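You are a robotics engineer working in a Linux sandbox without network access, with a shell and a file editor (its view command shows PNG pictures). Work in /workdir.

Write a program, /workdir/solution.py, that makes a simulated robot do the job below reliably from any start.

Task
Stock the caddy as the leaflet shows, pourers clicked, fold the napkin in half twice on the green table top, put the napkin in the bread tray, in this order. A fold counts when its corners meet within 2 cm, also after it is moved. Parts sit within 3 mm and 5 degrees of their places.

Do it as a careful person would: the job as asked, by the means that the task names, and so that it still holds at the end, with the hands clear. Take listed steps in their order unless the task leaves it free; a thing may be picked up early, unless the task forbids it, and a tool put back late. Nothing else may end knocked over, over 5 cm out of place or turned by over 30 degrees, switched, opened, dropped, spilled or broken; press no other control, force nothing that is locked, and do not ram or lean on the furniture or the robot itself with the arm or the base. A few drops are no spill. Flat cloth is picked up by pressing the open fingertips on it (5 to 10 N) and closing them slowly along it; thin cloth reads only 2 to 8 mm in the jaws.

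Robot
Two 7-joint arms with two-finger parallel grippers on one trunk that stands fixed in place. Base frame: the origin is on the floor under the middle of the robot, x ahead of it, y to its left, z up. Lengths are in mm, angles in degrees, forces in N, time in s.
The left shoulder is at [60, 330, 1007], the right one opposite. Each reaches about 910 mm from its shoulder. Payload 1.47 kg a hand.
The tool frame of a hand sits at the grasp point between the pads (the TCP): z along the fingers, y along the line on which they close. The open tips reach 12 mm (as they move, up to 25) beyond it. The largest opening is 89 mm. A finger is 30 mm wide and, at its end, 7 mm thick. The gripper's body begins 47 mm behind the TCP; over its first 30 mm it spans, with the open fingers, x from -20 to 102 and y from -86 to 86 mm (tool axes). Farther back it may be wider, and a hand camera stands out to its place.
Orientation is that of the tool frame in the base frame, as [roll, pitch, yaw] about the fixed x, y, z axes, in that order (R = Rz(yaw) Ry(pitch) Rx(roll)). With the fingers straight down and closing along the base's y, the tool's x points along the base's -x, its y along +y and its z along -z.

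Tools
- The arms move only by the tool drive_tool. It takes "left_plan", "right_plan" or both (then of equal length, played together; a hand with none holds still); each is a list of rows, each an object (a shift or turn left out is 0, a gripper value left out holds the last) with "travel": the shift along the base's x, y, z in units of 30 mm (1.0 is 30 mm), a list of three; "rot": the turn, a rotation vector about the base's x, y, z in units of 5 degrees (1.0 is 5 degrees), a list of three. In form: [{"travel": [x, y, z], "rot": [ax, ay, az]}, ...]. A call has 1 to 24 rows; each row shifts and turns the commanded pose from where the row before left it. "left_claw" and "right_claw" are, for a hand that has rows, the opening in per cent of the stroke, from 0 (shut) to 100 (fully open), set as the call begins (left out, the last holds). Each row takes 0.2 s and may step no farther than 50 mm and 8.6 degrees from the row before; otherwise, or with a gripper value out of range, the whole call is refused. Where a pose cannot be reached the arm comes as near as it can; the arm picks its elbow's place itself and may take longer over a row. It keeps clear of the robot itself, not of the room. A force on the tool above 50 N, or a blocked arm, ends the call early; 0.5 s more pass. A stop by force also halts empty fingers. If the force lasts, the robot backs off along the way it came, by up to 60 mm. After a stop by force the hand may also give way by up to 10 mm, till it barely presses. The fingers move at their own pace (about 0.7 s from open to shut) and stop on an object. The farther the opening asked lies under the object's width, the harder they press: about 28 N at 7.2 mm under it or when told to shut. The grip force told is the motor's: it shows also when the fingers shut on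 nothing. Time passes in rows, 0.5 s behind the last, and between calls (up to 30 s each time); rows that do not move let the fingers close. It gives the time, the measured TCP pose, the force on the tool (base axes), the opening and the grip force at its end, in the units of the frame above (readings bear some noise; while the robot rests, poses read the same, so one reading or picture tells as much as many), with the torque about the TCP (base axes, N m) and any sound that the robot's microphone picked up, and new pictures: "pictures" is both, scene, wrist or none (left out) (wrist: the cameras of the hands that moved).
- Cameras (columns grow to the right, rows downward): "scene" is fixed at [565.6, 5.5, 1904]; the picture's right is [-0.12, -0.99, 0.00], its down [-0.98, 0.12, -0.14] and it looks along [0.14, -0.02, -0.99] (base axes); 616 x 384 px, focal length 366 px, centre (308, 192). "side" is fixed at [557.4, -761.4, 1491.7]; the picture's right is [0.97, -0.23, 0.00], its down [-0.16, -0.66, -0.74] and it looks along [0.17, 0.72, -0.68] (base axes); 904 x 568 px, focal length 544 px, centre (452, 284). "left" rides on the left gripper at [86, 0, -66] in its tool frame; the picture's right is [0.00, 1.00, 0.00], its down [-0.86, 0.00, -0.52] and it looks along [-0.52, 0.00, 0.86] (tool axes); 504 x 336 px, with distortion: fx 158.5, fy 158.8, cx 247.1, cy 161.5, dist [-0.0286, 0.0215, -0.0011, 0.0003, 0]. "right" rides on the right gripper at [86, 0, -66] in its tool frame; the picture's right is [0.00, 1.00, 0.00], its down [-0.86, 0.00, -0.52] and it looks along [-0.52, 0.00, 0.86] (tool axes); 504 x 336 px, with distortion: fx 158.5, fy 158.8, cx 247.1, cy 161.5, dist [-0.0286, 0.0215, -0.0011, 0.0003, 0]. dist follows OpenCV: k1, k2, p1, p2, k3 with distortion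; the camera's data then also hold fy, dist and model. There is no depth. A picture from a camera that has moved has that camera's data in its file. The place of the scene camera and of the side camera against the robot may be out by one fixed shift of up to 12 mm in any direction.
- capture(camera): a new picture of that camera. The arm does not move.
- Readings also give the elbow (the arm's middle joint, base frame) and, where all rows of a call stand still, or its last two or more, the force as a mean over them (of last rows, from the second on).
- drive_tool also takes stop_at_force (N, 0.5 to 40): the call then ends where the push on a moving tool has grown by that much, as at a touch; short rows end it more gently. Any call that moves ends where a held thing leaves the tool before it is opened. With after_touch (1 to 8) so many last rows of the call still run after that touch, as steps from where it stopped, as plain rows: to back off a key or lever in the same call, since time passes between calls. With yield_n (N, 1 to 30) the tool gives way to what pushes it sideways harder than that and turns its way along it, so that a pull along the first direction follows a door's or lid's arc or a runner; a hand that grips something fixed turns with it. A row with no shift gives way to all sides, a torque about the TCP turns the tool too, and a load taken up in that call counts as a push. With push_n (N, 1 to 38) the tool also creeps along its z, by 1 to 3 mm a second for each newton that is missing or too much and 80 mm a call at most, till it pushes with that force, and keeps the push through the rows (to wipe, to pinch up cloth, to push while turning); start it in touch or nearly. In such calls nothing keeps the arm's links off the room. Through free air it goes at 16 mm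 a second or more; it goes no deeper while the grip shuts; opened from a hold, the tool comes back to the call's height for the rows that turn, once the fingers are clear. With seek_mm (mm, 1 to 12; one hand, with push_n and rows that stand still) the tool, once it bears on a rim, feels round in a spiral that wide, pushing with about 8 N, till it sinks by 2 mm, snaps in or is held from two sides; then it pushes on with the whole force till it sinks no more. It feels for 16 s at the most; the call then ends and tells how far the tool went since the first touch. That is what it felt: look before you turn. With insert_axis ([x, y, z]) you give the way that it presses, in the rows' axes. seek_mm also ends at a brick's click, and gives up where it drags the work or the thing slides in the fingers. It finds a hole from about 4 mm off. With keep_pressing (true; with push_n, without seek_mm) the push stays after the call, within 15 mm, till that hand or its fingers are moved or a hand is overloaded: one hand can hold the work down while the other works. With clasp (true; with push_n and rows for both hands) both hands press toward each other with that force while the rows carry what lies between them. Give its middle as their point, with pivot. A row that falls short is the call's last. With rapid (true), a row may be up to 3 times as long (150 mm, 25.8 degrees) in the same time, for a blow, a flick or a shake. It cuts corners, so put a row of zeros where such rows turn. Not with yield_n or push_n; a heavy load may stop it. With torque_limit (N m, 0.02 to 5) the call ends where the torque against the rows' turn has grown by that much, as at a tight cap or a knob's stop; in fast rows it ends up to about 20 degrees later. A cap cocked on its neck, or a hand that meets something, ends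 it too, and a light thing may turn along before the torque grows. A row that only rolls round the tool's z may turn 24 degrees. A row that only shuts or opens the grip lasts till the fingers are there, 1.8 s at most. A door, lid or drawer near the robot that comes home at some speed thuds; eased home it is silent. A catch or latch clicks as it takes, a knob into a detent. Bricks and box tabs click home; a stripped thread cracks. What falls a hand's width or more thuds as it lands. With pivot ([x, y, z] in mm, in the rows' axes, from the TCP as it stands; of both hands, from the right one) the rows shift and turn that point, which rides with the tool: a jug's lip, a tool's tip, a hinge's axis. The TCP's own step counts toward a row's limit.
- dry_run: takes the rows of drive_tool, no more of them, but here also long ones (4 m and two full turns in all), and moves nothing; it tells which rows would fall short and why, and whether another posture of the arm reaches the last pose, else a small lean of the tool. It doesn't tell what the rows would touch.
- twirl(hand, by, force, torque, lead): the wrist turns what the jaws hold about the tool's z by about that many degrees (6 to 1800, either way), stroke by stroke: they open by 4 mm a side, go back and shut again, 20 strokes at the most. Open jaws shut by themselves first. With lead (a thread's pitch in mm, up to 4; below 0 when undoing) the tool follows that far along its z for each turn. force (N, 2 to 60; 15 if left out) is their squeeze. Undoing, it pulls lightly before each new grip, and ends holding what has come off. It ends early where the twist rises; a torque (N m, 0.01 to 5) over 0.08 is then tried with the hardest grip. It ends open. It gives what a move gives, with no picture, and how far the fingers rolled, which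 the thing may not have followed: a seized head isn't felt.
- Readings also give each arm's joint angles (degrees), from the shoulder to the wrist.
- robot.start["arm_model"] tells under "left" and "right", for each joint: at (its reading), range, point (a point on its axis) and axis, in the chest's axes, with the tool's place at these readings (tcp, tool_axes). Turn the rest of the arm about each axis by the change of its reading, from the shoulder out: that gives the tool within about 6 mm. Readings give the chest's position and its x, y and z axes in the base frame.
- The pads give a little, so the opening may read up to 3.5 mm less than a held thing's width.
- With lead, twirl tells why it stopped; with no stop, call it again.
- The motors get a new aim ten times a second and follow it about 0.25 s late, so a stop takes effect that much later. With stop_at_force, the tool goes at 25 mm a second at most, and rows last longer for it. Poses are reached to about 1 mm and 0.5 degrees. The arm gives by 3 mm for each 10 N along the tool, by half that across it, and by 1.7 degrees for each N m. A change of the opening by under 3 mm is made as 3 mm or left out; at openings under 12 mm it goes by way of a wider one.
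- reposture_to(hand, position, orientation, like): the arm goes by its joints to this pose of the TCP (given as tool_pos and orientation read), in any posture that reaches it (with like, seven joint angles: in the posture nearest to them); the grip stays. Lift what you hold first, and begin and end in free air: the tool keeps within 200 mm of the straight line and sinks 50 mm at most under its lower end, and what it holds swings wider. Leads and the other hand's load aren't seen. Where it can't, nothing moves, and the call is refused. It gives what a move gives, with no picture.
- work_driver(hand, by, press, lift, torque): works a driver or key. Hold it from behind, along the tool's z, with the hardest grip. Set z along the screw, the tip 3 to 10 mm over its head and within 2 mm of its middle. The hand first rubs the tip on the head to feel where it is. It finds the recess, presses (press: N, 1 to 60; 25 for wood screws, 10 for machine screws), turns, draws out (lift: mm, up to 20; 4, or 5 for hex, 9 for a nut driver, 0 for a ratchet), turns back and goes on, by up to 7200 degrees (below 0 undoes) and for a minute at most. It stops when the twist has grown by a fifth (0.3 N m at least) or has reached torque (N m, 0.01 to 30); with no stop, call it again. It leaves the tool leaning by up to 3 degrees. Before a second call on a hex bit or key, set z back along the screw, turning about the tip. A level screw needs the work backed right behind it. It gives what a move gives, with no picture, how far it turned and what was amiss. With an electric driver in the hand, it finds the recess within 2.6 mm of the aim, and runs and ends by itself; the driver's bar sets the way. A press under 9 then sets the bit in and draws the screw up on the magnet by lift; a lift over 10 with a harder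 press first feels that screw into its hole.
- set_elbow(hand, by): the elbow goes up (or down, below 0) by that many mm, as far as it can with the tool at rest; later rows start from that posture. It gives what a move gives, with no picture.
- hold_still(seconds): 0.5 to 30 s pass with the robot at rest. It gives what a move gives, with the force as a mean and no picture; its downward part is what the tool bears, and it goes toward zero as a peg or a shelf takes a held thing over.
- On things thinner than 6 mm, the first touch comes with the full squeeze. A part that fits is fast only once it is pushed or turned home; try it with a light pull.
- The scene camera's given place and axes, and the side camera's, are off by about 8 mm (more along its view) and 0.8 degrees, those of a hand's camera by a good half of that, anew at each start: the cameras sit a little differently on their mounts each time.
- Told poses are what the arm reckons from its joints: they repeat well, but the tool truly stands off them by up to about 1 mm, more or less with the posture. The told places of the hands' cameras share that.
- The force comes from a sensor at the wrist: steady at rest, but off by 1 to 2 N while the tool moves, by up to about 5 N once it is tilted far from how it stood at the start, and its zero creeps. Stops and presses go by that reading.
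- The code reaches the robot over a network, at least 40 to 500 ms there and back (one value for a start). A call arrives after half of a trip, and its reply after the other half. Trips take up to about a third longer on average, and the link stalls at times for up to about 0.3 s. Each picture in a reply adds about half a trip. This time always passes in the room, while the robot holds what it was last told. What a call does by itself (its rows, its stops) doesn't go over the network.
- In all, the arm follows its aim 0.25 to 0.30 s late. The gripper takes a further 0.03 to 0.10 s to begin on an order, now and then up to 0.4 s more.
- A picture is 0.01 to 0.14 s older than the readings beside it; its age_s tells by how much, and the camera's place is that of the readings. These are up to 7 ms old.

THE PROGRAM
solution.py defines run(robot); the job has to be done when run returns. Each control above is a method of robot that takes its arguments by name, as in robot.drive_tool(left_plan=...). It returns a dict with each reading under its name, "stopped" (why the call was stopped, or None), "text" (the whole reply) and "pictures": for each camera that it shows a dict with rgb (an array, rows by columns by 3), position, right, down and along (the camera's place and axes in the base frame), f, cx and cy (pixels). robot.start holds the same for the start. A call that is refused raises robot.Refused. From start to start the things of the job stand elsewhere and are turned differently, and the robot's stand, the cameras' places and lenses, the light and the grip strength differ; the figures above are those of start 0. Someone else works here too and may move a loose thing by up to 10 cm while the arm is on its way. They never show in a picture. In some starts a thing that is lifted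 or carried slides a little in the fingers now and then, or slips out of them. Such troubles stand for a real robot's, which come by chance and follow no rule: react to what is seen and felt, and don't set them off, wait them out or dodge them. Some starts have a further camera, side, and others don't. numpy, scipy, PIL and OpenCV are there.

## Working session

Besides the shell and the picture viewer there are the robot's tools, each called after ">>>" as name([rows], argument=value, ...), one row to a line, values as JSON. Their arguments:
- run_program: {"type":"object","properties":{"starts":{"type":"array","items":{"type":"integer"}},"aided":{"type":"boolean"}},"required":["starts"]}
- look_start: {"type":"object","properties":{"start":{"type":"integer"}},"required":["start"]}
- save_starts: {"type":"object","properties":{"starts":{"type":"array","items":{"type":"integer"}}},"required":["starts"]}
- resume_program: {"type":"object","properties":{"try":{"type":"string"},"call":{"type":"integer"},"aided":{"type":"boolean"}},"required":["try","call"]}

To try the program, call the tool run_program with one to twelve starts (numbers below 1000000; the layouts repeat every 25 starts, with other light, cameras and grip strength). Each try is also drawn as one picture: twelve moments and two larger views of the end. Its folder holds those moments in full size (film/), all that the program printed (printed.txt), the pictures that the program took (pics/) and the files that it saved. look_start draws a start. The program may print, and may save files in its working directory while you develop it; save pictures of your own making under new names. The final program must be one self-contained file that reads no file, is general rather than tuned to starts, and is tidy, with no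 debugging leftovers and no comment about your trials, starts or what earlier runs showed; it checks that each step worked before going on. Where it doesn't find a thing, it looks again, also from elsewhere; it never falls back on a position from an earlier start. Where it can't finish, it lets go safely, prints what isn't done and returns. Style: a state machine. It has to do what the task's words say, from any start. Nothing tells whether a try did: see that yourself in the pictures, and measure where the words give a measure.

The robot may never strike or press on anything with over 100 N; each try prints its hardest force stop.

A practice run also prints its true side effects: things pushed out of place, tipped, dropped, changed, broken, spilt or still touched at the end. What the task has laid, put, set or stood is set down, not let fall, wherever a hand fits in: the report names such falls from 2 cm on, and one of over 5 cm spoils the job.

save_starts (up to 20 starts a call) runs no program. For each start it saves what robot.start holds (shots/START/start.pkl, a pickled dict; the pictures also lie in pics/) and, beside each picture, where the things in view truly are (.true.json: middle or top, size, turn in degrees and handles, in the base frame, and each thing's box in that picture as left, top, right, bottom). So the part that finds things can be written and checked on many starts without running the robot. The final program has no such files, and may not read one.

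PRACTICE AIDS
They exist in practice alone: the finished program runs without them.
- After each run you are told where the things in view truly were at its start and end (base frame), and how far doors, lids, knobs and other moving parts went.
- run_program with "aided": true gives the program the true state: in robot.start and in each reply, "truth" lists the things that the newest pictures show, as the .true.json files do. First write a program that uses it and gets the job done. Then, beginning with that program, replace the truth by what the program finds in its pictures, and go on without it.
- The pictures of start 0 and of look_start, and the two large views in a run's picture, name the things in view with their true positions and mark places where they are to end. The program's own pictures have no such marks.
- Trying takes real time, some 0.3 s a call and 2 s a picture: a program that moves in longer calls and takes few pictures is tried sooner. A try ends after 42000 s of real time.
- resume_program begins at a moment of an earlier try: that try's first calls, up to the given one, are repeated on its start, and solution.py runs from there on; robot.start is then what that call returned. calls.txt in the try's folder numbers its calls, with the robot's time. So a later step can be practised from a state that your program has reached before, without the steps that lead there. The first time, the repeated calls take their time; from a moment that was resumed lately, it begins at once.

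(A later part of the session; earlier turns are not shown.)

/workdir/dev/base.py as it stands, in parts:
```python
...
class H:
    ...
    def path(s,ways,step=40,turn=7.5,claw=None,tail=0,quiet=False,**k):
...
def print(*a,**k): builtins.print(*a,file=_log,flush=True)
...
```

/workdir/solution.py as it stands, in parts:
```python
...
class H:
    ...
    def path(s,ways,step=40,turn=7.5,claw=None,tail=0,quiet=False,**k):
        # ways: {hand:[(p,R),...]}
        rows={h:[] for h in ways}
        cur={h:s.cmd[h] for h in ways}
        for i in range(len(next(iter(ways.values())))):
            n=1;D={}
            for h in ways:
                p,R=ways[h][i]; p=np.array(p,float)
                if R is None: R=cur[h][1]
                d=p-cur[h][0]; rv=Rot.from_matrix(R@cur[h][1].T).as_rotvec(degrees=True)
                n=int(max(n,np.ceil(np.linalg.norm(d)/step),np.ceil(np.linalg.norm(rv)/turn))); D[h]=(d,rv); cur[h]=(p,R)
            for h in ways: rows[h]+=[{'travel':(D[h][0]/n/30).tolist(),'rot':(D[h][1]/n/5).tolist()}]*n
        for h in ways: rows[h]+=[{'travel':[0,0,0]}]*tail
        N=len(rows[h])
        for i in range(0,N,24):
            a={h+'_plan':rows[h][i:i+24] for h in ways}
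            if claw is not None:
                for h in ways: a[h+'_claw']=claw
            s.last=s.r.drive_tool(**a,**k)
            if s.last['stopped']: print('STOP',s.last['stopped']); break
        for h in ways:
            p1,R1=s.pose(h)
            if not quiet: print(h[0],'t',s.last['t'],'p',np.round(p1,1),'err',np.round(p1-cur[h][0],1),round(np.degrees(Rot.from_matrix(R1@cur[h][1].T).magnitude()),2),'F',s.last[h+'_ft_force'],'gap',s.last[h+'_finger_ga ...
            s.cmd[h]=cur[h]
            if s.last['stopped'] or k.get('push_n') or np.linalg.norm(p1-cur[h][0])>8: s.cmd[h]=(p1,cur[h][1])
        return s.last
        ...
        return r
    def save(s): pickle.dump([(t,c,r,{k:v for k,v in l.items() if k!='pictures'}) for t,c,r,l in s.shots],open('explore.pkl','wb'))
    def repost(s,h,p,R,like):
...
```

View /workdir/view/a.png

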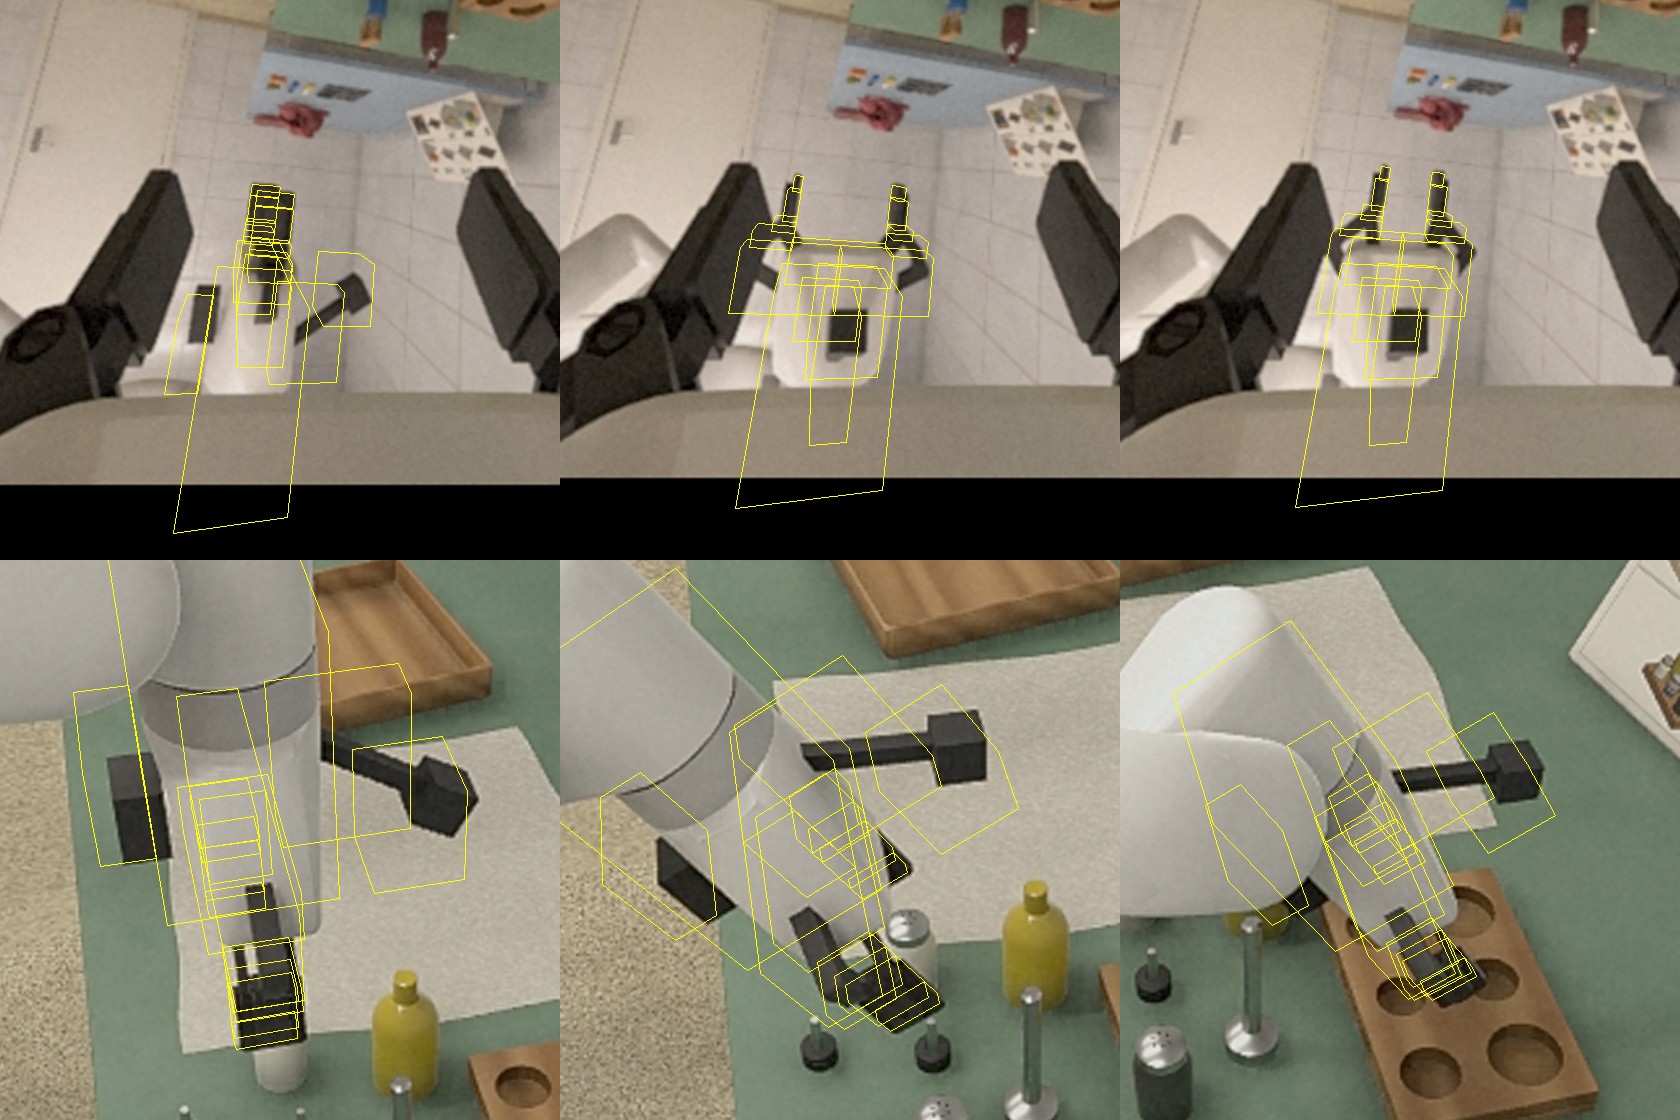

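```bash
mkdir -p /workdir/src; cd /workdir; cat > src/a_geometry.py <<'E'
"""Stocks the cruet caddy, folds the napkin twice and lays it in the bread tray.

Lengths are in mm, angles in degrees, forces in N, all in the robot's base frame.
Everything is found with the two hand cameras, which are first calibrated on the caddy.
"""
import itertools
import math
from dataclasses import dataclass, field

import cv2
import numpy as np
from scipy.optimize import least_squares
from scipy.spatial.transform import Rotation


class Trouble(Exception):
    """A step that could not be done."""


# ---------------------------------------------------------------- geometry

UP = np.array([0.0, 0.0, 1.0])


def vec(*values):
    return np.hstack(values).astype(float)


def unit(v):
    return v / np.maximum(np.linalg.norm(v, axis=-1, keepdims=True), 1e-12)


def spin(axis, degrees):
    return Rotation.from_euler(axis, degrees, degrees=True).as_matrix()


def towards(heading):
    return spin("z", heading)[:, 0]


def bearing(v):
    return math.degrees(math.atan2(v[1], v[0]))


def wrap(angle, period=360.0):
    return (angle + period / 2) % period - period / 2


def turn_between(a, b):
    """The rotation vector that takes the orientation a to b."""
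    return Rotation.from_matrix(b @ a.T).as_rotvec(degrees=True)


def circle(count):
    angles = np.linspace(0, 2 * np.pi, count, endpoint=False)
    return np.column_stack([np.cos(angles), np.sin(angles), np.zeros(count)])


class Pose:
    def __init__(self, p, R=None):
        self.p = np.array(p, float)
        self.R = np.eye(3) if R is None else R

    def __matmul__(self, other):
        return Pose(self.apply(other.p), self.R @ other.R)

    def inverse(self):
        return Pose(-self.p @ self.R, self.R.T)

    def apply(self, points):
        return np.asarray(points, float) @ self.R.T + self.p

    def local(self, points):
        return (np.asarray(points, float) - self.p) @ self.R

    def shifted(self, by):
        return Pose(self.p + by, self.R)

    def at_height(self, z):
        return Pose(vec(self.p[:2], z), self.R)

    def blend(self, other, share):
        part = Rotation.from_rotvec(share * turn_between(self.R, other.R), degrees=True)
        return Pose(self.p + share * (other.p - self.p), part.as_matrix() @ self.R)

    @property
    def yaw(self):
        return bearing(self.R[:, 0])

    @property
    def lean(self):
        return math.degrees(math.acos(np.clip(self.R[2, 2], -1, 1)))


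def standing(p, yaw=0.0):
    return Pose(p, spin("z", yaw))


E
cat > src/b_things.py <<'E'
# ---------------------------------------------------------------- the things

@dataclass(frozen=True)
class Shape:
    """A part with its foot at the origin and its axis along z."""
    pieces: tuple          # convex turned pieces, each a run of (radius, z)
    width: float           # across the jaws
    grip_low: float        # the lowest point of the pads, above the foot
    plate: tuple = ()      # half thickness, half width, lower z, upper z

    @property
    def height(self):
        return self.plate[3] if self.plate else self.pieces[-1][-1][1]

    @property
    def radius(self):
        return self.width / 2 if self.plate else max(r for piece in self.pieces for r, _ in piece)

    def hulls(self):
        """The corners of each convex piece."""
        hulls = [np.vstack([r * circle(40) + z * UP for r, z in piece]) for piece in self.pieces]
        if self.plate:
            x, y, low, high = self.plate
            hulls.append(np.array(list(itertools.product((-x, x), (-y, y), (low, high))), float))
        return hulls

    def skin(self):
        """Points spread over the surface."""
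        points = []
        for piece in self.pieces:
            radii, heights = zip(*piece)
            for z in np.linspace(heights[0], heights[-1], 2 + int((heights[-1] - heights[0]) / 8)):
                r = np.interp(z, heights, radii)
                points.append(r * circle(max(6, int(r * 0.9))) + z * UP)
        if self.plate:
            x, y, low, high = self.plate
            points.append(list(itertools.product((-x, x), np.linspace(-y, y, 7), np.linspace(low, high, 6))))
        return np.vstack(points)


BOTTLE = Shape((((22.5, 0), (22.5, 62), (21, 68), (17.5, 75), (12, 81), (7.5, 84)),
                ((7.5, 84), (7.5, 100))), 45, 22)
SHAKER = Shape((((17, 0), (18, 2), (18, 44), (15, 54), (15, 62), (11, 65)),), 36, 18.5)
SHAPES = {
    "number stand": Shape((((17, 0), (17, 14), (9, 20)), ((6, 20), (6, 120))), 12, 58),
    "table number": Shape((((10.5, 0), (10.5, 18)),), 44, 20, plate=(6.5, 22, 18, 58)),
    "oil bottle": BOTTLE,
    "vinegar bottle": BOTTLE,
    "pourer": Shape((((12, 0), (12, 15)), ((4.5, 15), (2.8, 40))), 24, 2),
    "toothpick pot": Shape((((15, 0), (15, 36)), ((8, 36), (8, 55))), 30, 18),
    "toothpick cover": Shape((((18, 0), (18, 33)),), 36, 6),
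    "salt shaker": SHAKER,
    "pepper shaker": SHAKER,
}

CADDY_SIZE = vec(124, 190, 22)
WELL_DEPTH = 14.0
WELLS = {                  # x away from the lettered side, y, radius
    "back left": (28, 60, 23.3), "back middle": (28, 0, 17.8), "back right": (28, -60, 23.3),
    "front left": (-33, 60, 18.8), "front middle": (-33, 0, 15.8), "front right": (-33, -60, 18.8),
}


@dataclass(frozen=True)
class Step:
    kind: str
    well: str
    onto: str = ""         # the part in that well that takes this one
    depth: float = WELL_DEPTH
    clicks: bool = False


LEAFLET = (
    Step("number stand", "back middle"),
    Step("table number", "back middle", "number stand", 14),
    Step("oil bottle", "back left"),
    Step("vinegar bottle", "back right"),
    Step("pourer", "back left", "oil bottle", 11, clicks=True),
    Step("pourer", "back right", "vinegar bottle", 11, clicks=True),
    Step("toothpick pot", "front middle"),
    Step("toothpick cover", "front middle", "toothpick pot", 30),
    Step("salt shaker", "front left"),
    Step("pepper shaker", "front right"),
)


@dataclass(eq=False)
class Part:
    kind: str
    pose: Pose
    seated: bool = False

    @property
    def shape(self):
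        return SHAPES[self.kind]

    @property
    def top(self):
        return self.pose.apply(self.shape.height * UP)

    def skin(self):
        return self.pose.apply(self.shape.skin())


def caddy_skin(caddy):
    """Points on the top of the caddy, whose pose is the middle of that top."""
    x, y = CADDY_SIZE[:2] / 2
    return caddy.apply(list(itertools.product(np.linspace(-x, x, 14), np.linspace(-y, y, 20), (0,))))


E
cat > src/d_arms.py <<'E'
# ---------------------------------------------------------------- the arms

STROKE = 89.0
PAD_WIDTH, PAD_LENGTH = 30.0, 37.0
CAMERA_IN_TOOL = vec(86, 0, -66)
LEVEL_TILT = 31.0          # the tilt at which a hand camera looks straight down
SHOULDERS = {"left": vec(60, 330, 1007), "right": vec(60, -330, 1007)}
EASY_POSTURE = [0, -5, 0, 105, 0, 75, 0]


def facing(heading, tilt):
    """Fingers down, their tips and the camera swung towards the heading."""
    return spin("z", heading) @ spin("y", -tilt) @ np.diag([1.0, -1.0, -1.0])


def tip_reach(gap):
    """How far the fingertips stand beyond the TCP; they swing on 55 mm links."""
    return math.sqrt(55.0 ** 2 - (gap / 2 - 9) ** 2) - 30.3


def camera_at(place, heading=0.0, tilt=LEVEL_TILT):
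    R = facing(heading, tilt)
    return Pose(place - R @ CAMERA_IN_TOOL, R)


def rest_pose(hand):
    return Pose(vec(480, SHOULDERS[hand][1], 1080), facing(0, 0))


def hand_boxes(gap):
    """The hand as boxes in the tool frame: their middles and half sizes."""
    tip, face = tip_reach(gap), gap / 2
    boxes = [(-22, 22, -45, 45, -75, -47), (-38, 38, -52, 52, -210, -75), (-58, -36, -20, 20, -138, -88),
             (70, 108, -15, 15, -98, -58), (35, 85, -8, 8, -140, -80)]
    for inner, outer, back, front in ((face, face + 7, tip - 12, tip), (face, face + 11, tip - 38, tip - 12),
                                      (face, face + 19, tip - 47, tip - 38), (face, face + 33, tip - 61, tip - 47),
                                      (20, max(face + 41, 55), -100, tip - 61)):
        boxes += [(-15, 15, inner, outer, back, front), (-15, 15, -outer, -inner, back, front)]
    boxes = np.array(boxes, float).reshape(-1, 3, 2)
    return boxes.mean(2), np.ptp(boxes, axis=2) / 2


class Arms:
    """Moves the hands along straight legs, always from their measured poses."""

    def __init__(self, robot):
        self.robot = robot
        self.reply = robot.start

    def pose(self, hand):
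        return Pose(self.reply[hand + "_tool_pos"], spin("xyz", self.reply[hand + "_orientation"]))

    def gap(self, hand):
        return self.reply[hand + "_finger_gap"]

    def force(self, hand):
        return np.array(self.reply[hand + "_ft_force"], float)

    def rows(self, ways, step, turn):
        rows = {hand: [] for hand in ways}
        here = {hand: self.pose(hand) for hand in ways}
        for poses in zip(*ways.values()):
            legs = {hand: (to.p - here[hand].p, turn_between(here[hand].R, to.R))
                    for hand, to in zip(ways, poses)}
            count = max(1, *(math.ceil(max(np.linalg.norm(shift) / step, np.linalg.norm(rot) / turn))
                             for shift, rot in legs.values()))
            for hand, (shift, rot) in legs.items():
                rows[hand] += [{"travel": (shift / count / 30).tolist(), "rot": (rot / count / 5).tolist()}] * count
            here = dict(zip(ways, poses))
        return rows

    def drive(self, rows, gap=None, **options):
        claws = {} if gap is None else {hand + "_claw": float(np.clip(100 * gap / STROKE, 0, 100)) for hand in rows}
        for first in range(0, len(next(iter(rows.values()))), 24):
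            plans = {hand + "_plan": plan[first:first + 24] for hand, plan in rows.items()}
            self.reply = self.robot.drive_tool(**plans, **claws, **options)
            if self.reply["stopped"]:
                break
        return self.reply["stopped"]

    def move_both(self, ways, step=45.0, turn=8.0, **options):
        """Gives the reason for which the move was stopped, or None."""
        return self.drive(self.rows(ways, step, turn), **options)

    def move(self, hand, *poses, **options):
        return self.move_both({hand: poses}, **options)

    def stay(self, *hands, rows=1, **options):
        return self.drive({hand: [{"travel": [0, 0, 0]}] * rows for hand in hands}, **options)

    def settle(self, hand, pose):
        """Takes up what the last move left over."""
        for _ in range(2):
            now = self.pose(hand)
            if np.linalg.norm(pose.p - now.p) < 0.3 and np.linalg.norm(turn_between(now.R, pose.R)) < 0.3:
                break
            self.move(hand, pose)

    def can_reach(self, hand, *poses):
        reply = self.robot.dry_run(**{hand + "_plan": self.rows({hand: poses}, 2000, 360)[hand]})
        return reply

    def reposture(self, hand):
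        pose = rest_pose(hand)
        angles = Rotation.from_matrix(pose.R).as_euler("xyz", degrees=True)
        self.reply = self.robot.reposture_to(hand=hand, position=pose.p.tolist(),
                                             orientation=angles.tolist(), like=EASY_POSTURE)


E
cat > src/e_plan.py <<'E'
# ---------------------------------------------------------------- planning a grasp

AMPLE = 9.0                # more room than this is worth nothing
TILTS = (25, 32, 40, 48)
OPENING = 12.0             # the jaws' opening over a part's width, to take it
RELEASE = 7.0              # and to let it go


def grasp_frame(shape, heading, tilt):
    """The tool's pose against the foot of an upright part whose axis runs through the pads' middle."""
    R = facing(heading, tilt)
    middle = shape.grip_low + PAD_WIDTH / 2 * abs(R[2, 0]) + PAD_LENGTH / 2 * abs(R[2, 2])
    return Pose(middle * UP - R[:, 2] * (tip_reach(shape.width) - PAD_LENGTH / 2), R)


def hand_room(poses, gap, points):
    """The least distance between the hand at any of the poses and the points."""
    middles, halves = hand_boxes(gap)
    local = np.vstack([pose.local(points) for pose in poses])
    local = local[(np.abs(local - vec(25, 0, -90)) < vec(110, 110, 140)).all(1)].astype(np.float32)
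    least = 20.0
    for middle, half in zip(middles, halves):
        if len(local):
            outside = np.abs(local - middle) - half
            distance = np.linalg.norm(np.maximum(outside, 0), axis=1) + np.minimum(outside.max(1), 0)
            least = min(least, distance.min())
    return least


def load_room(feet, shape, points):
    """The least distance between an upright part with its foot at any of those places and the points."""
    offsets = points[None] - np.array(feet)[:, None]
    beside = np.linalg.norm(offsets[..., :2], axis=2) - shape.radius
    return float(np.maximum(beside, -offsets[..., 2]).min(initial=20.0))


def strain(hand, pose):
    """How far the pose stretches the arm; at 1 it is nearly straight."""
    return np.linalg.norm(pose.apply(vec(0, 0, -300)) - SHOULDERS[hand]) / 745.0


def along(poses, spacing):
    """Poses at about that spacing along straight legs."""
    dense = [poses[0]]
    for a, b in zip(poses, poses[1:]):
        length = max(np.linalg.norm(b.p - a.p), 2 * np.linalg.norm(turn_between(a.R, b.R)))
        dense += [a.blend(b, s) for s in np.linspace(0, 1, 2 + int(length / spacing))[1:]]
    return dense


@dataclass
class Plan:
    room: float
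    worth: float
    tilt: float
    pick_heading: float
    place_heading: float
    way_out: list          # shifts from the seat, along which the hand comes and goes


def pick_options(hand, part, tilt, others):
    """For each heading from which the part can be taken: its worth, the room left and the heading."""
    shape = part.shape
    outward = bearing(part.pose.p - SHOULDERS[hand])
    headings = [part.pose.yaw] if shape.plate else outward + np.arange(-90, 91, 10)
    for heading in headings:
        pose = grasp_frame(shape, heading, tilt).shifted(part.pose.p)
        if strain(hand, pose) < 1:
            room = hand_room([pose.shifted(z * UP) for z in (0, 10, 25, 50, 80)], shape.width + OPENING, others)
            yield min(room, AMPLE) - abs(wrap(heading - outward)) / 45, room, heading


def place_options(hand, shape, seat, depth, tilt, others):
    """The same for setting a part on its seat, with the way that the hand takes."""
    turns = [0] if shape.plate else np.arange(-45, 46, 9)
    for turn, back in itertools.product(turns, (0, 45)):
        heading = seat.yaw + turn
        pose = grasp_frame(shape, heading, tilt).shifted(seat.p)
        clear = (depth + 10) * UP
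        way = [clear, clear + 55 * UP - back * towards(heading), clear + 110 * UP - back * towards(heading)]
        if strain(hand, pose) < 1:
            poses = along([pose] + [pose.shifted(shift) for shift in way], 12)
            room = min(hand_room(poses, shape.width + RELEASE, others),
                       load_room([seat.p + p.p - pose.p for p in poses if p.p[2] >= pose.p[2] + clear[2]],
                                 shape, others))
            yield min(room, AMPLE) - abs(turn) / 45 - back / 90, room, heading, way


def plan_transfer(hand, part, seat, depth, others):
    """The tilt and the two headings that leave most room, or None if the arm reaches none."""
    plans = []
    for tilt in TILTS:
        pick = max(pick_options(hand, part, tilt, others), key=lambda o: o[0], default=None)
        place = max(place_options(hand, part.shape, seat, depth, tilt, others), key=lambda o: o[0], default=None)
        if pick and place:
            worth = min(pick[0], place[0]) + 0.3 * max(pick[0], place[0]) - abs(tilt - 35) / 15
            plans.append(Plan(min(pick[1], place[1]), worth, tilt, pick[2], place[2], place[3]))
    return max(plans, key=lambda plan: plan.worth, default=None)


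E
cat > dev/lib.py <<'E'
import glob,pickle,json,sys,time
src=''.join(open(f).read() for f in sorted(glob.glob('/workdir/src/[a-z]_*.py')))
exec(compile(src,'src','exec'))
np.set_printoptions(precision=2,suppress=True,linewidth=160)
def true_parts(truth):
    out=[]
    for t in truth:
        if t['name'] in SHAPES and 'centre' in t:
            out.append(Part(t['name'],standing(vec(t['centre'][:2],t['foot_top_z'][0]),wrap(t['yaw']+90,180))))
    return out
def layout(s):
    seen={}
    for f in glob.glob(f'/workdir/shots/{s%25}/pics/*.true.json'):
        T=json.load(open(f)); T=T if isinstance(T,list) else T.get('things',T)
        for t in T:
            if 'centre' in t: seen[(t['name'],tuple(t['centre']))]=t
    return list(seen.values())
E
cat > /tmp/reach.py <<'E'
import sys; sys.path.insert(0,'dev')
from lib import *; from kin import Kin
st=pickle.load(open('shots/9/start.pkl','rb')); K=Kin(st,'right'); print(K.rng)
for z in (790,900,1000):
  for hd,t in ((0,0),(0,20),(0,40),(40,30),(-45,40),(90,40),(-90,30)):
    q=np.array(EASY_POSTURE,float)
    for x in range(600,1100,5):
        P=Pose([x,-165,z],facing(hd,t)); q,e=K.ik(P.p,P.R,q)
        if e>.5: break
    print(z,hd,t,x,round(strain('right',P)*745),q.round(0))
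E
python3 /tmp/reach.py; head -c 600 shots/0/pics/000_side.true.json
```

```text
[[-175.  175.]
 [-116.  118.]
 [-175.  175.]
 [  -3.  181.]
 [-175.  175.]
 [ -95.  178.]
 [-175.  175.]]
790 0 0 770 734 [13. 77.  0. 24. -0. 79. 13.]
790 0 20 850 710 [13. 79.  0. 26. -5. 55. 15.]
790 0 40 905 673 [ 12.  87.   0.  23. -15.  32.  22.]
790 40 30 870 700 [  8.  81.   0.  25.  20.  48. -42.]
790 -45 40 840 711 [ 21.  84.   0.  22. -41.  62.  81.]
790 90 40 785 726 [  1.  82.   0.  22.  41.  78. -98.]
790 -90 30 725 737 [ 24.  79.   0.  22. -27.  91. 116.]
900 0 0 755 740 [13. 67.  0. 23. -0. 89. 13.]
900 0 20 840 719 [13. 71.  0. 23. -5. 66. 14.]
900 0 40 910 689 [ 12.  75.   0.  26. -12.  40.  19.]
900 40 30 865 710 [  8.  73.   0.  23.  18.  59. -38.]
900 -45 40 840 721 [ 21.  73.   0.  24. -39.  69.  76.]
900 90 40 780 731 [  1.  73.   0.  22.  40.  86. -93.]
900 -90 30 715 743 [ 24.  69.   0.  22. -28. 100. 112.]
1000 0 0 720 741 [14. 58.  0. 23. -0. 99. 14.]
1000 0 20 815 727 [14. 62.  0. 23. -5. 75. 14.]
1000 0 40 895 699 [ 13.  68.   0.  23. -11.  50.  17.]
1000 40 30 845 719 [  8.  64.   0.  23.  17.  67. -35.]
1000 -45 40 820 728 [ 22.  66.   0.  22. -37.  77.  71.]
1000 90 40 760 735 [  0.  64.   0.  22.  40.  93. -87.]
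1000 -90 30 685 744 [ 26.  60.   0.  22. -28. 108. 109.]
{"time_s": 0.0, "things": [{"name": "oil bottle", "centre": [706.0, -123.0, 790.0], "size": [45.0, 45.0, 100.0], "yaw": -102.0, "tilt": 0, "foot_top_z": [740.0, 840.0], "box": [440, 306, 466, 356]}, {"name": "number stand", "centre": [679.0, -226.0, 800.0], "size": [34.0, 34.0, 120.0], "yaw": -114.0, "tilt": 0, "foot_top_z": [740.0, 860.0], "box": [441, 347, 461, 405]}, {"name": "vinegar bottle", "centre": [758.0, -397.0, 790.0], "size": [45.0, 45.0, 100.0], "yaw": -83.0, "tilt": 0, "foot_top_z": [740.0, 840.0], "box": [515, 439, 551, 495]}, {"name": "salt shaker", "centre": [623.0, -99.0, 772
```

```bash
cd /workdir; python3 - <<'E'
import re
s=open('src/e_plan.py').read()
s=s.replace('''    return np.linalg.norm(pose.apply(vec(0, 0, -300)) - SHOULDERS[hand]) / 745.0
''','''    x, y, z = pose.local(SHOULDERS[hand])
    return math.hypot(math.hypot(x, y) - WRIST_OFFSET, z + WRIST_BACK) / ARM_LENGTH
''')
open('src/e_plan.py','w').write(s)
s=open('src/d_arms.py').read()
s=s.replace('''EASY_POSTURE''','''WRIST_BACK, WRIST_OFFSET, ARM_LENGTH = 300.0, 76.0, 630.0
EASY_POSTURE''',1)
open('src/d_arms.py','w').write(s)
E
sed -i 's/\*745/*630/' /tmp/reach.py; python3 /tmp/reach.py | tail -21 | head -14
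cat > /tmp/plan.py <<'E'
import sys; sys.path.insert(0,'dev')
from lib import *
caddy=standing([810,-225,762])
for s in range(25):
    parts=true_parts(layout(s)); out=[]; t0=time.time()
    for st in LEAFLET:
        c=[p for p in parts if p.kind==st.kind and not p.seated]
        if not c: out.append('missing'); continue
        if st.onto: top=[p for p in parts if p.kind==st.onto][0].top
        else: top=caddy.apply(vec(WELLS[st.well][:2],0))
        seat=standing(top-st.depth*UP); best=None
        for p in c:
            others=np.vstack([q.skin() for q in parts if q is not p]+[caddy_skin(caddy)])
            pl=plan_transfer('right',p,seat,st.depth,others)
            if pl and (best is None or pl.worth>best[0].worth): best=pl,p
        if best is None: out.append('none'); c[0].pose=seat; c[0].seated=True; continue
        pl,p=best; p.pose=seat; p.seated=True
        out.append(f'{pl.room:4.1f}/{pl.tilt}/{pl.pick_heading:3.0f}/{pl.place_heading:3.0f}{"b" if pl.way_out[1][0] else " "}')
    print(s,*out,round(time.time()-t0,1))
E
python3 /tmp/plan.py
```

```text
790 0 0 770 658 [13. 77.  0. 24. -0. 79. 13.]
790 0 20 850 636 [13. 79.  0. 26. -5. 55. 15.]
790 0 40 905 614 [ 12.  87.   0.  23. -15.  32.  22.]
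790 40 30 870 629 [  8.  81.   0.  25.  20.  48. -42.]
790 -45 40 840 637 [ 21.  84.   0.  22. -41.  62.  81.]
790 90 40 785 650 [  1.  82.   0.  22.  41.  78. -98.]
790 -90 30 725 664 [ 24.  79.   0.  22. -27.  91. 116.]
900 0 0 755 667 [13. 67.  0. 23. -0. 89. 13.]
900 0 20 840 643 [13. 71.  0. 23. -5. 66. 14.]
900 0 40 910 623 [ 12.  75.   0.  26. -12.  40.  19.]
900 40 30 865 636 [  8.  73.   0.  23.  18.  59. -38.]
900 -45 40 840 646 [ 21.  73.   0.  24. -39.  69.  76.]
900 90 40 780 656 [  1.  73.   0.  22.  40.  86. -93.]
900 -90 30 715 673 [ 24.  69.   0.  22. -28. 100. 112.]
0 10.0/32/ 10/  0   3.3/25/-19/  0   8.9/32/ 18/-18b  8.9/32/ -5/ 18b  8.0/32/ 16/-27   8.0/32/ 20/ 27   5.6/40/ -5/ -9   6.6/40/  9/  0   6.2/40/ 22/ -9   6.2/40/  7/  9  6.3
1 10.0/32/  9/  0  10.0/32/ -8/  0   8.9/32/ 19/-18b  8.9/32/  0/ 18b  8.0/32/ 30/-27   7.8/25/ 86/ 36   5.6/40/ -6/ -9   6.6/40/  8/  0   6.2/40/ 22/ -9   6.2/40/ 10/  9  6.6
2 10.0/32/  9/  0  10.0/32/-12/  0   8.9/32/ 16/-18b  8.9/32/  2/ 18b  8.0/32/ 24/-27   8.0/32/ 19/ 27   5.6/40/ 24/ -9   6.6/40/  8/  0   6.2/40/  8/ -9   6.2/40/ 10/  9  6.3
3 10.0/32/  6/  0  10.0/32/ 11/  0   8.9/32/ 18/-18b  8.9/32/ -4/ 18b  8.0/32/ 23/-27   8.0/32/-67/ 27   5.6/40/ -3/ -9   6.6/40/ 11/  0   6.2/40/ 18/ -9   6.2/40/  9/  9  7.4
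4 10.0/32/ 10/  0  10.0/32/ 13/  0   8.9/32/ 17/-18b  8.9/32/-42/ 18b  8.0/32/ 27/-27   8.0/32/ 19/ 27   5.6/40/  7/ -9   6.6/40/ 11/  0   6.2/40/ 19/ -9   6.2/40/  4/  9  7.8
5 10.0/32/ 13/  0  10.0/32/-27/  0   8.9/32/ 18/-18b  8.9/32/ -5/ 18b  8.0/32/ 21/-27   7.8/25/-64/ 36   5.6/40/ -6/ -9   6.6/40/  4/  0   6.2/40/ 23/ -9   6.2/40/ 11/  9  6.1
6 10.0/32/  9/  0   9.3/25/-35/  0   8.9/32/ 15/-18b  8.9/32/  2/ 18b  8.0/32/ 23/-27   8.0/32/ 20/ 27   5.6/40/ -4/ -9   6.6/40/  4/  0   6.2/40/  8/ -9   6.2/40/ 11/  9  6.0
7 10.0/32/ 12/  0  10.0/32/ -2/  0   8.9/32/ 18/-18b  8.9/32/ -4/ 18b  8.0/32/ 28/-27   8.0/32/ 11/ 27   5.6/40/ -5/ -9   6.6/40/  2/  0   6.2/40/ 19/ -9   6.2/40/  4/  9  5.5
8 10.0/32/ 11/  0  10.0/32/ 12/  0   8.9/32/ 17/-18b  8.9/32/  3/ 18b  8.0/32/ 18/-27   7.8/25/-73/ 36   5.6/40/ -8/ -9   6.6/40/  8/  0   6.2/40/ 23/ -9   6.2/40/ 11/  9  6.5
9 10.0/32/  5/  0  10.0/32/ -3/  0   8.9/32/ 15/-18b  8.9/32/ -3/ 18b  8.0/32/ 24/-27   8.0/32/  5/ 27   5.6/40/  8/ -9   6.6/40/ -0/  0   6.2/40/ 19/ -9   6.2/40/ -2/  9  6.0
10 10.0/32/ 10/  0  10.0/32/ 31/  0   8.9/32/ 16/-18b  8.9/32/  0/ 18b  8.0/32/ 28/-27   8.0/32/ 16/ 27   5.6/40/ -6/ -9   6.6/40/  7/  0   6.2/40/ 24/ -9   6.2/40/ 13/  9  6.1
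11 10.0/32/  9/  0  10.0/32/ 10/  0   8.9/32/ 15/-18b  8.9/32/  2/ 18b  8.0/32/ 24/-27   8.0/32/-17/ 27   5.6/40/  2/ -9   6.6/40/  8/  0   6.2/40/  7/ -9   6.2/40/  9/  9  6.6
12 10.0/32/  8/  0  10.0/32/ -3/  0   8.9/32/ 15/-18b  8.9/32/ -1/ 18b  8.0/32/ 28/-27   8.0/32/ 19/ 27   5.6/40/  1/ -9   6.6/40/  9/  0   6.2/40/ 19/ -9   6.2/40/ 10/  9  6.6
13 10.0/32/  5/  0  10.0/32/ 15/  0   8.9/32/ 16/-18b  8.9/32/ -5/ 18b  8.0/32/ 26/-27   8.0/32/ 14/ 27   5.6/40/ -7/ -9   6.6/40/ -1/  0   6.2/40/ 16/ -9   6.2/40/ -0/  9  6.5
14 10.0/32/ 11/  0  10.0/32/ -5/  0   8.9/32/ 19/-18b  8.9/32/ -2/ 18b  8.0/32/ 12/-27   8.0/32/-46/ 27   5.6/40/ -4/ -9   6.6/40/  3/  0   6.2/40/ 19/ -9   6.2/40/ 10/  9  7.7
15 10.0/32/  5/  0  10.0/32/-12/  0   8.9/32/ 27/-18b  8.9/32/ -5/ 18b  8.0/32/  1/-27   8.0/32/-22/ 27   5.6/40/ -1/ -9   6.6/40/ 11/  0   6.2/40/ 11/ -9   6.2/40/ 11/  9  7.4
16 10.0/32/  2/  0  10.0/32/ 19/  0   8.9/32/ 44/-18b  8.9/32/ -3/ 18b  8.0/32/ 28/-27   8.0/32/  8/ 27   5.6/40/ 10/ -9   6.6/40/  2/  0   6.2/40/ 20/ -9   6.2/40/ 19/  9  6.0
17 10.0/32/  9/  0  10.0/32/ 14/  0   8.9/32/ 19/-18b  8.9/32/  1/ 18b  8.0/32/ 26/-27   8.0/32/-69/ 27   5.6/40/  0/ -9   6.6/40/  9/  0   6.2/40/-14/ -9   6.2/40/  9/  9  6.0
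18 10.0/32/  3/  0  10.0/32/  3/  0   8.9/32/  7/-18b  8.9/32/ -4/ 18b  8.0/32/ 23/-27   8.0/32/ 29/ 27   5.6/40/  4/ -9   6.6/40/ -4/  0   6.2/40/ 18/ -9   6.2/40/ 11/  9  6.5
19 10.0/32/  6/  0  10.0/32/ -2/  0   8.9/32/ 14/-18b  8.9/32/-14/ 18b  8.0/32/ 20/-27   8.0/32/  6/ 27   5.6/40/ 12/ -9   6.6/40/  9/  0   6.2/40/ 22/ -9   6.2/40/  1/  9  6.2
20 10.0/32/  8/  0  10.0/32/  3/  0   8.9/32/ 17/-18b  8.9/32/ -4/ 18b  8.0/32/ 13/-27   8.0/32/  3/ 27   5.6/40/ 24/ -9   6.6/40/ -4/  0   6.2/40/ 21/ -9   6.2/40/  0/  9  6.6
21 10.0/32/ 12/  0  10.0/32/  7/  0   8.9/32/ 19/-18b  8.9/32/  2/ 18b  8.0/32/ 26/-27   8.0/32/ 11/ 27   5.6/40/ -6/ -9   6.6/40/  3/  0   6.2/40/ 18/ -9   6.2/40/ 10/  9  6.8
22 10.0/32/  8/  0  10.0/32/ -9/  0   8.9/32/ 17/-18b  8.9/32/  1/ 18b  8.0/32/ 33/-27   8.0/32/ 24/ 27   5.6/40/  4/ -9   6.6/40/  8/  0   6.2/40/ 22/ -9   6.2/40/ 14/  9  7.0
23 10.0/32/  9/  0  10.0/32/-13/  0   8.9/32/ 17/-18b  8.9/32/ -2/ 18b  8.0/32/ 24/-27   8.0/32/ 23/ 27   5.6/40/ -4/ -9   6.6/40/  2/  0   6.2/40/-55/ -9   6.2/40/ 10/  9  6.8
24 10.0/32/  5/  0  10.0/32/-22/  0   8.9/32/ 15/-18b  8.9/32/ -3/ 18b  8.0/32/ 23/-27   8.0/32/ 14/ 27   5.6/40/ -5/ -9   6.6/40/ 33/  0   6.2/40/ 19/ -9   6.2/40/ 10/  9  6.7
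```

```bash
cd /workdir; cat > dev/e5.py <<'E'
import builtins,pickle
_log=open('log.txt','w')
def log(*a): builtins.print(*[np.round(x,1) if isinstance(x,(np.ndarray,float)) else x for x in a],file=_log,flush=True)
def run(robot):
    A=Arms(robot); shots=[]; T={}
    def snap(h,tag):
        r=robot.capture(camera=h); shots.append((tag,h,r,{k:v for k,v in A.reply.items() if k!='pictures'})); return r['truth']
    def st(tag,h='right'):
        r=A.reply; txt=[l for l in r['text'].split('\n') if not l.startswith(('left','right_','right j','chest','t:'))]
        log('  ',tag,r['t'],A.pose(h).p,'F',r[h+'_ft_force'],'M',r[h+'_moment'],'gap',r[h+'_finger_gap'],r[h+'_finger_force'],r['stopped'],txt,{k:v for k,v in r.items() if not k.startswith(('left','right','chest')) and k not in('t','text','stopped','truth','pictures')})
    def parts_of(truth): return [Part(t['name'],standing(vec(t['centre'][:2],t['foot_top_z'][0]),wrap(t['yaw']+90,180))) for t in truth if t['name'] in SHAPES]
    try:
        A.reposture('left'); A.reposture('right')
        h='right'
        for tag,c,hd,t in (('ov0',(680,-250,1150),0,31),('cal0',(800,-225,1020),0,31),('cal1',(770,-170,1020),50,31),('cal2',(740,-225,1020),0,50),('cal3',(770,-290,1020),-50,31),('ov1',(640,-400,1060),0,31),('ov2',(560,-250,1060),0,31),('ov3',(640,-110,1060),0,31)):
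            A.move(h,camera_at(vec(c),hd,t)); A.stay(h); tr=snap(h,tag)
            if tag=='ov0': parts=parts_of(tr)
        log(A.can_reach(h,Pose([838,-225,900],facing(0,0)))); log(A.can_reach(h,Pose([838,-225,900],facing(0,30))))
        for t in (0,35):
            R=facing(0,t); P=Pose(vec(560,-520,740)-R@vec(-15*(t>0),0,tip_reach(0)),R)
            A.move(h,P.at_height(930),P.shifted(12*UP),gap=0); A.move(h,P.shifted(-5*UP),stop_at_force=3,step=3); st(f'touch{t} expect {P.p[2]:.1f}'); A.move(h,P.at_height(930))
        A.move(h,Pose([480,-420,1050],facing(0,20)),gap=89)
        for tag,c,hd,t in (('lnap',(680,150,1150),0,31),('lcal0',(720,-80,1030),-40,40),('lcal1',(700,-130,1030),-80,35),('lcal2',(740,-50,1030),0,35),('ltray',(720,420,1080),0,31)):
            A.move('left',camera_at(vec(c),hd,t)); A.stay('left'); snap('left',tag); st(tag,'left')
        A.move('left',rest_pose('left'))
        caddy=standing([810,-225,762])
        for n,s in enumerate(LEAFLET):
            part=[p for p in parts if p.kind==s.kind and not p.seated][0]; shape=part.shape
            A.move(h,camera_at(vec(part.pose.p[:2],1040)),gap=shape.width+OPENING); A.stay(h); tr=snap(h,f'{n} look')
            now=parts_of(tr)
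            for p in parts:
                c=[q for q in now if q.kind==p.kind]
                if c:
                    q=min(c,key=lambda q:np.linalg.norm(q.pose.p-p.pose.p))
                    if np.linalg.norm(q.pose.p-p.pose.p)>3: log('moved',p.kind,p.pose.p,q.pose.p)
                    p.pose=q.pose
            top=[p for p in parts if p.kind==s.onto][0].top if s.onto else caddy.apply(vec(WELLS[s.well][:2],0))
            seat=standing(top-s.depth*UP)
            others=np.vstack([q.skin() for q in parts if q is not part]+[caddy_skin(caddy)])
            pl=plan_transfer(h,part,seat,s.depth,others); log(n,s.kind,part.pose.p,pl.room,pl.tilt,pl.pick_heading,pl.place_heading)
            G=grasp_frame(shape,pl.pick_heading,pl.tilt).shifted(part.pose.p); hover=max(shape.height-shape.grip_low+10,35)
            A.move(h,G.at_height(A.pose(h).p[2]),G.shifted(hover*UP)); A.stay(h); tr=snap(h,f'{n} hover')
            q=min([q for q in parts_of(tr) if q.kind==s.kind],key=lambda q:np.linalg.norm(q.pose.p-part.pose.p))
            if np.linalg.norm(q.pose.p-part.pose.p)>3:
                log('MOVED',q.pose.p); part.pose=q.pose; pl=plan_transfer(h,part,seat,s.depth,others)
                G=grasp_frame(shape,pl.pick_heading,pl.tilt).shifted(part.pose.p); A.move(h,A.pose(h).at_height(930),G.at_height(930),G.shifted(hover*UP))
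            A.move(h,G.shifted(4*UP),step=20); A.move(h,G,stop_at_force=5,step=5); st('at'); snap(h,f'{n} at')
            A.stay(h,gap=0); st('shut'); snap(h,f'{n} shut')
            held=A.pose(h).inverse()@standing(part.pose.p,pl.pick_heading)
            Q=standing(seat.p,pl.place_heading)@held.inverse()
            z=max(others[:,2].max()+15+G.p[2]-part.pose.p[2],Q.p[2]+pl.way_out[1][2])
            A.move(h,G.shifted(25*UP),step=13); st('lift'); snap(h,f'{n} lifted')
            off=Q.shifted(pl.way_out[1])
            A.move(h,G.at_height(z),off.at_height(z),off,step=35); A.stay(h); st('off'); snap(h,f'{n} off')
            pre=Q.shifted(pl.way_out[0]); A.move(h,pre,step=20); A.settle(h,pre); st('pre'); tr=snap(h,f'{n} pre')
            log('   truth',[(t['centre'],t['tilt'],t['foot_top_z']) for t in tr if t['name']==s.kind],'seat',seat.p)
            A.move(h,Q.shifted(-8*UP),stop_at_force=6,step=4); st('down'); log('   off seat',A.pose(h).p-Q.p)
            if A.pose(h).p[2]-Q.p[2]>s.depth-4:
                A.stay(h,push_n=10,seek_mm=4,insert_axis=[0,0,-1]); st('seek'); log('   off seat',A.pose(h).p-Q.p)
            if s.clicks:
                A.stay(h,rows=5,push_n=36,insert_axis=[0,0,-1]); st('push'); log('   off seat',A.pose(h).p-Q.p)
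                A.move(h,A.pose(h).shifted(8*UP*0)); st('rest')
            snap(h,f'{n} seated')
            A.stay(h,gap=shape.width+RELEASE); st('open')
            E=A.pose(h); A.move(h,*[Pose(E.p+d,Q.R) for d in pl.way_out],step=25); tr=snap(h,f'{n} left')
            log('   truth',[(t['centre'],t['tilt'],t['yaw'],t['foot_top_z']) for t in tr if t['name']==s.kind])
            A.move(h,A.pose(h).at_height(max(960,A.pose(h).p[2])))
            part.pose=seat; part.seated=True
        A.move(h,camera_at(vec(800,-225,1060))); A.stay(h); snap(h,'end')
    except Exception:
        import traceback; log(traceback.format_exc())
    pickle.dump(shots,open('explore.pkl','wb'))
E
sed -i 's/ARM_LENGTH = 300.0, 76.0, 630.0/ARM_LENGTH = 300.0, 76.0, 625.0/' src/d_arms.py; cat src/*.py dev/e5.py > solution.py; python3 -c "import ast;ast.parse(open('solution.py').read())"
```

```text
(no output)
```

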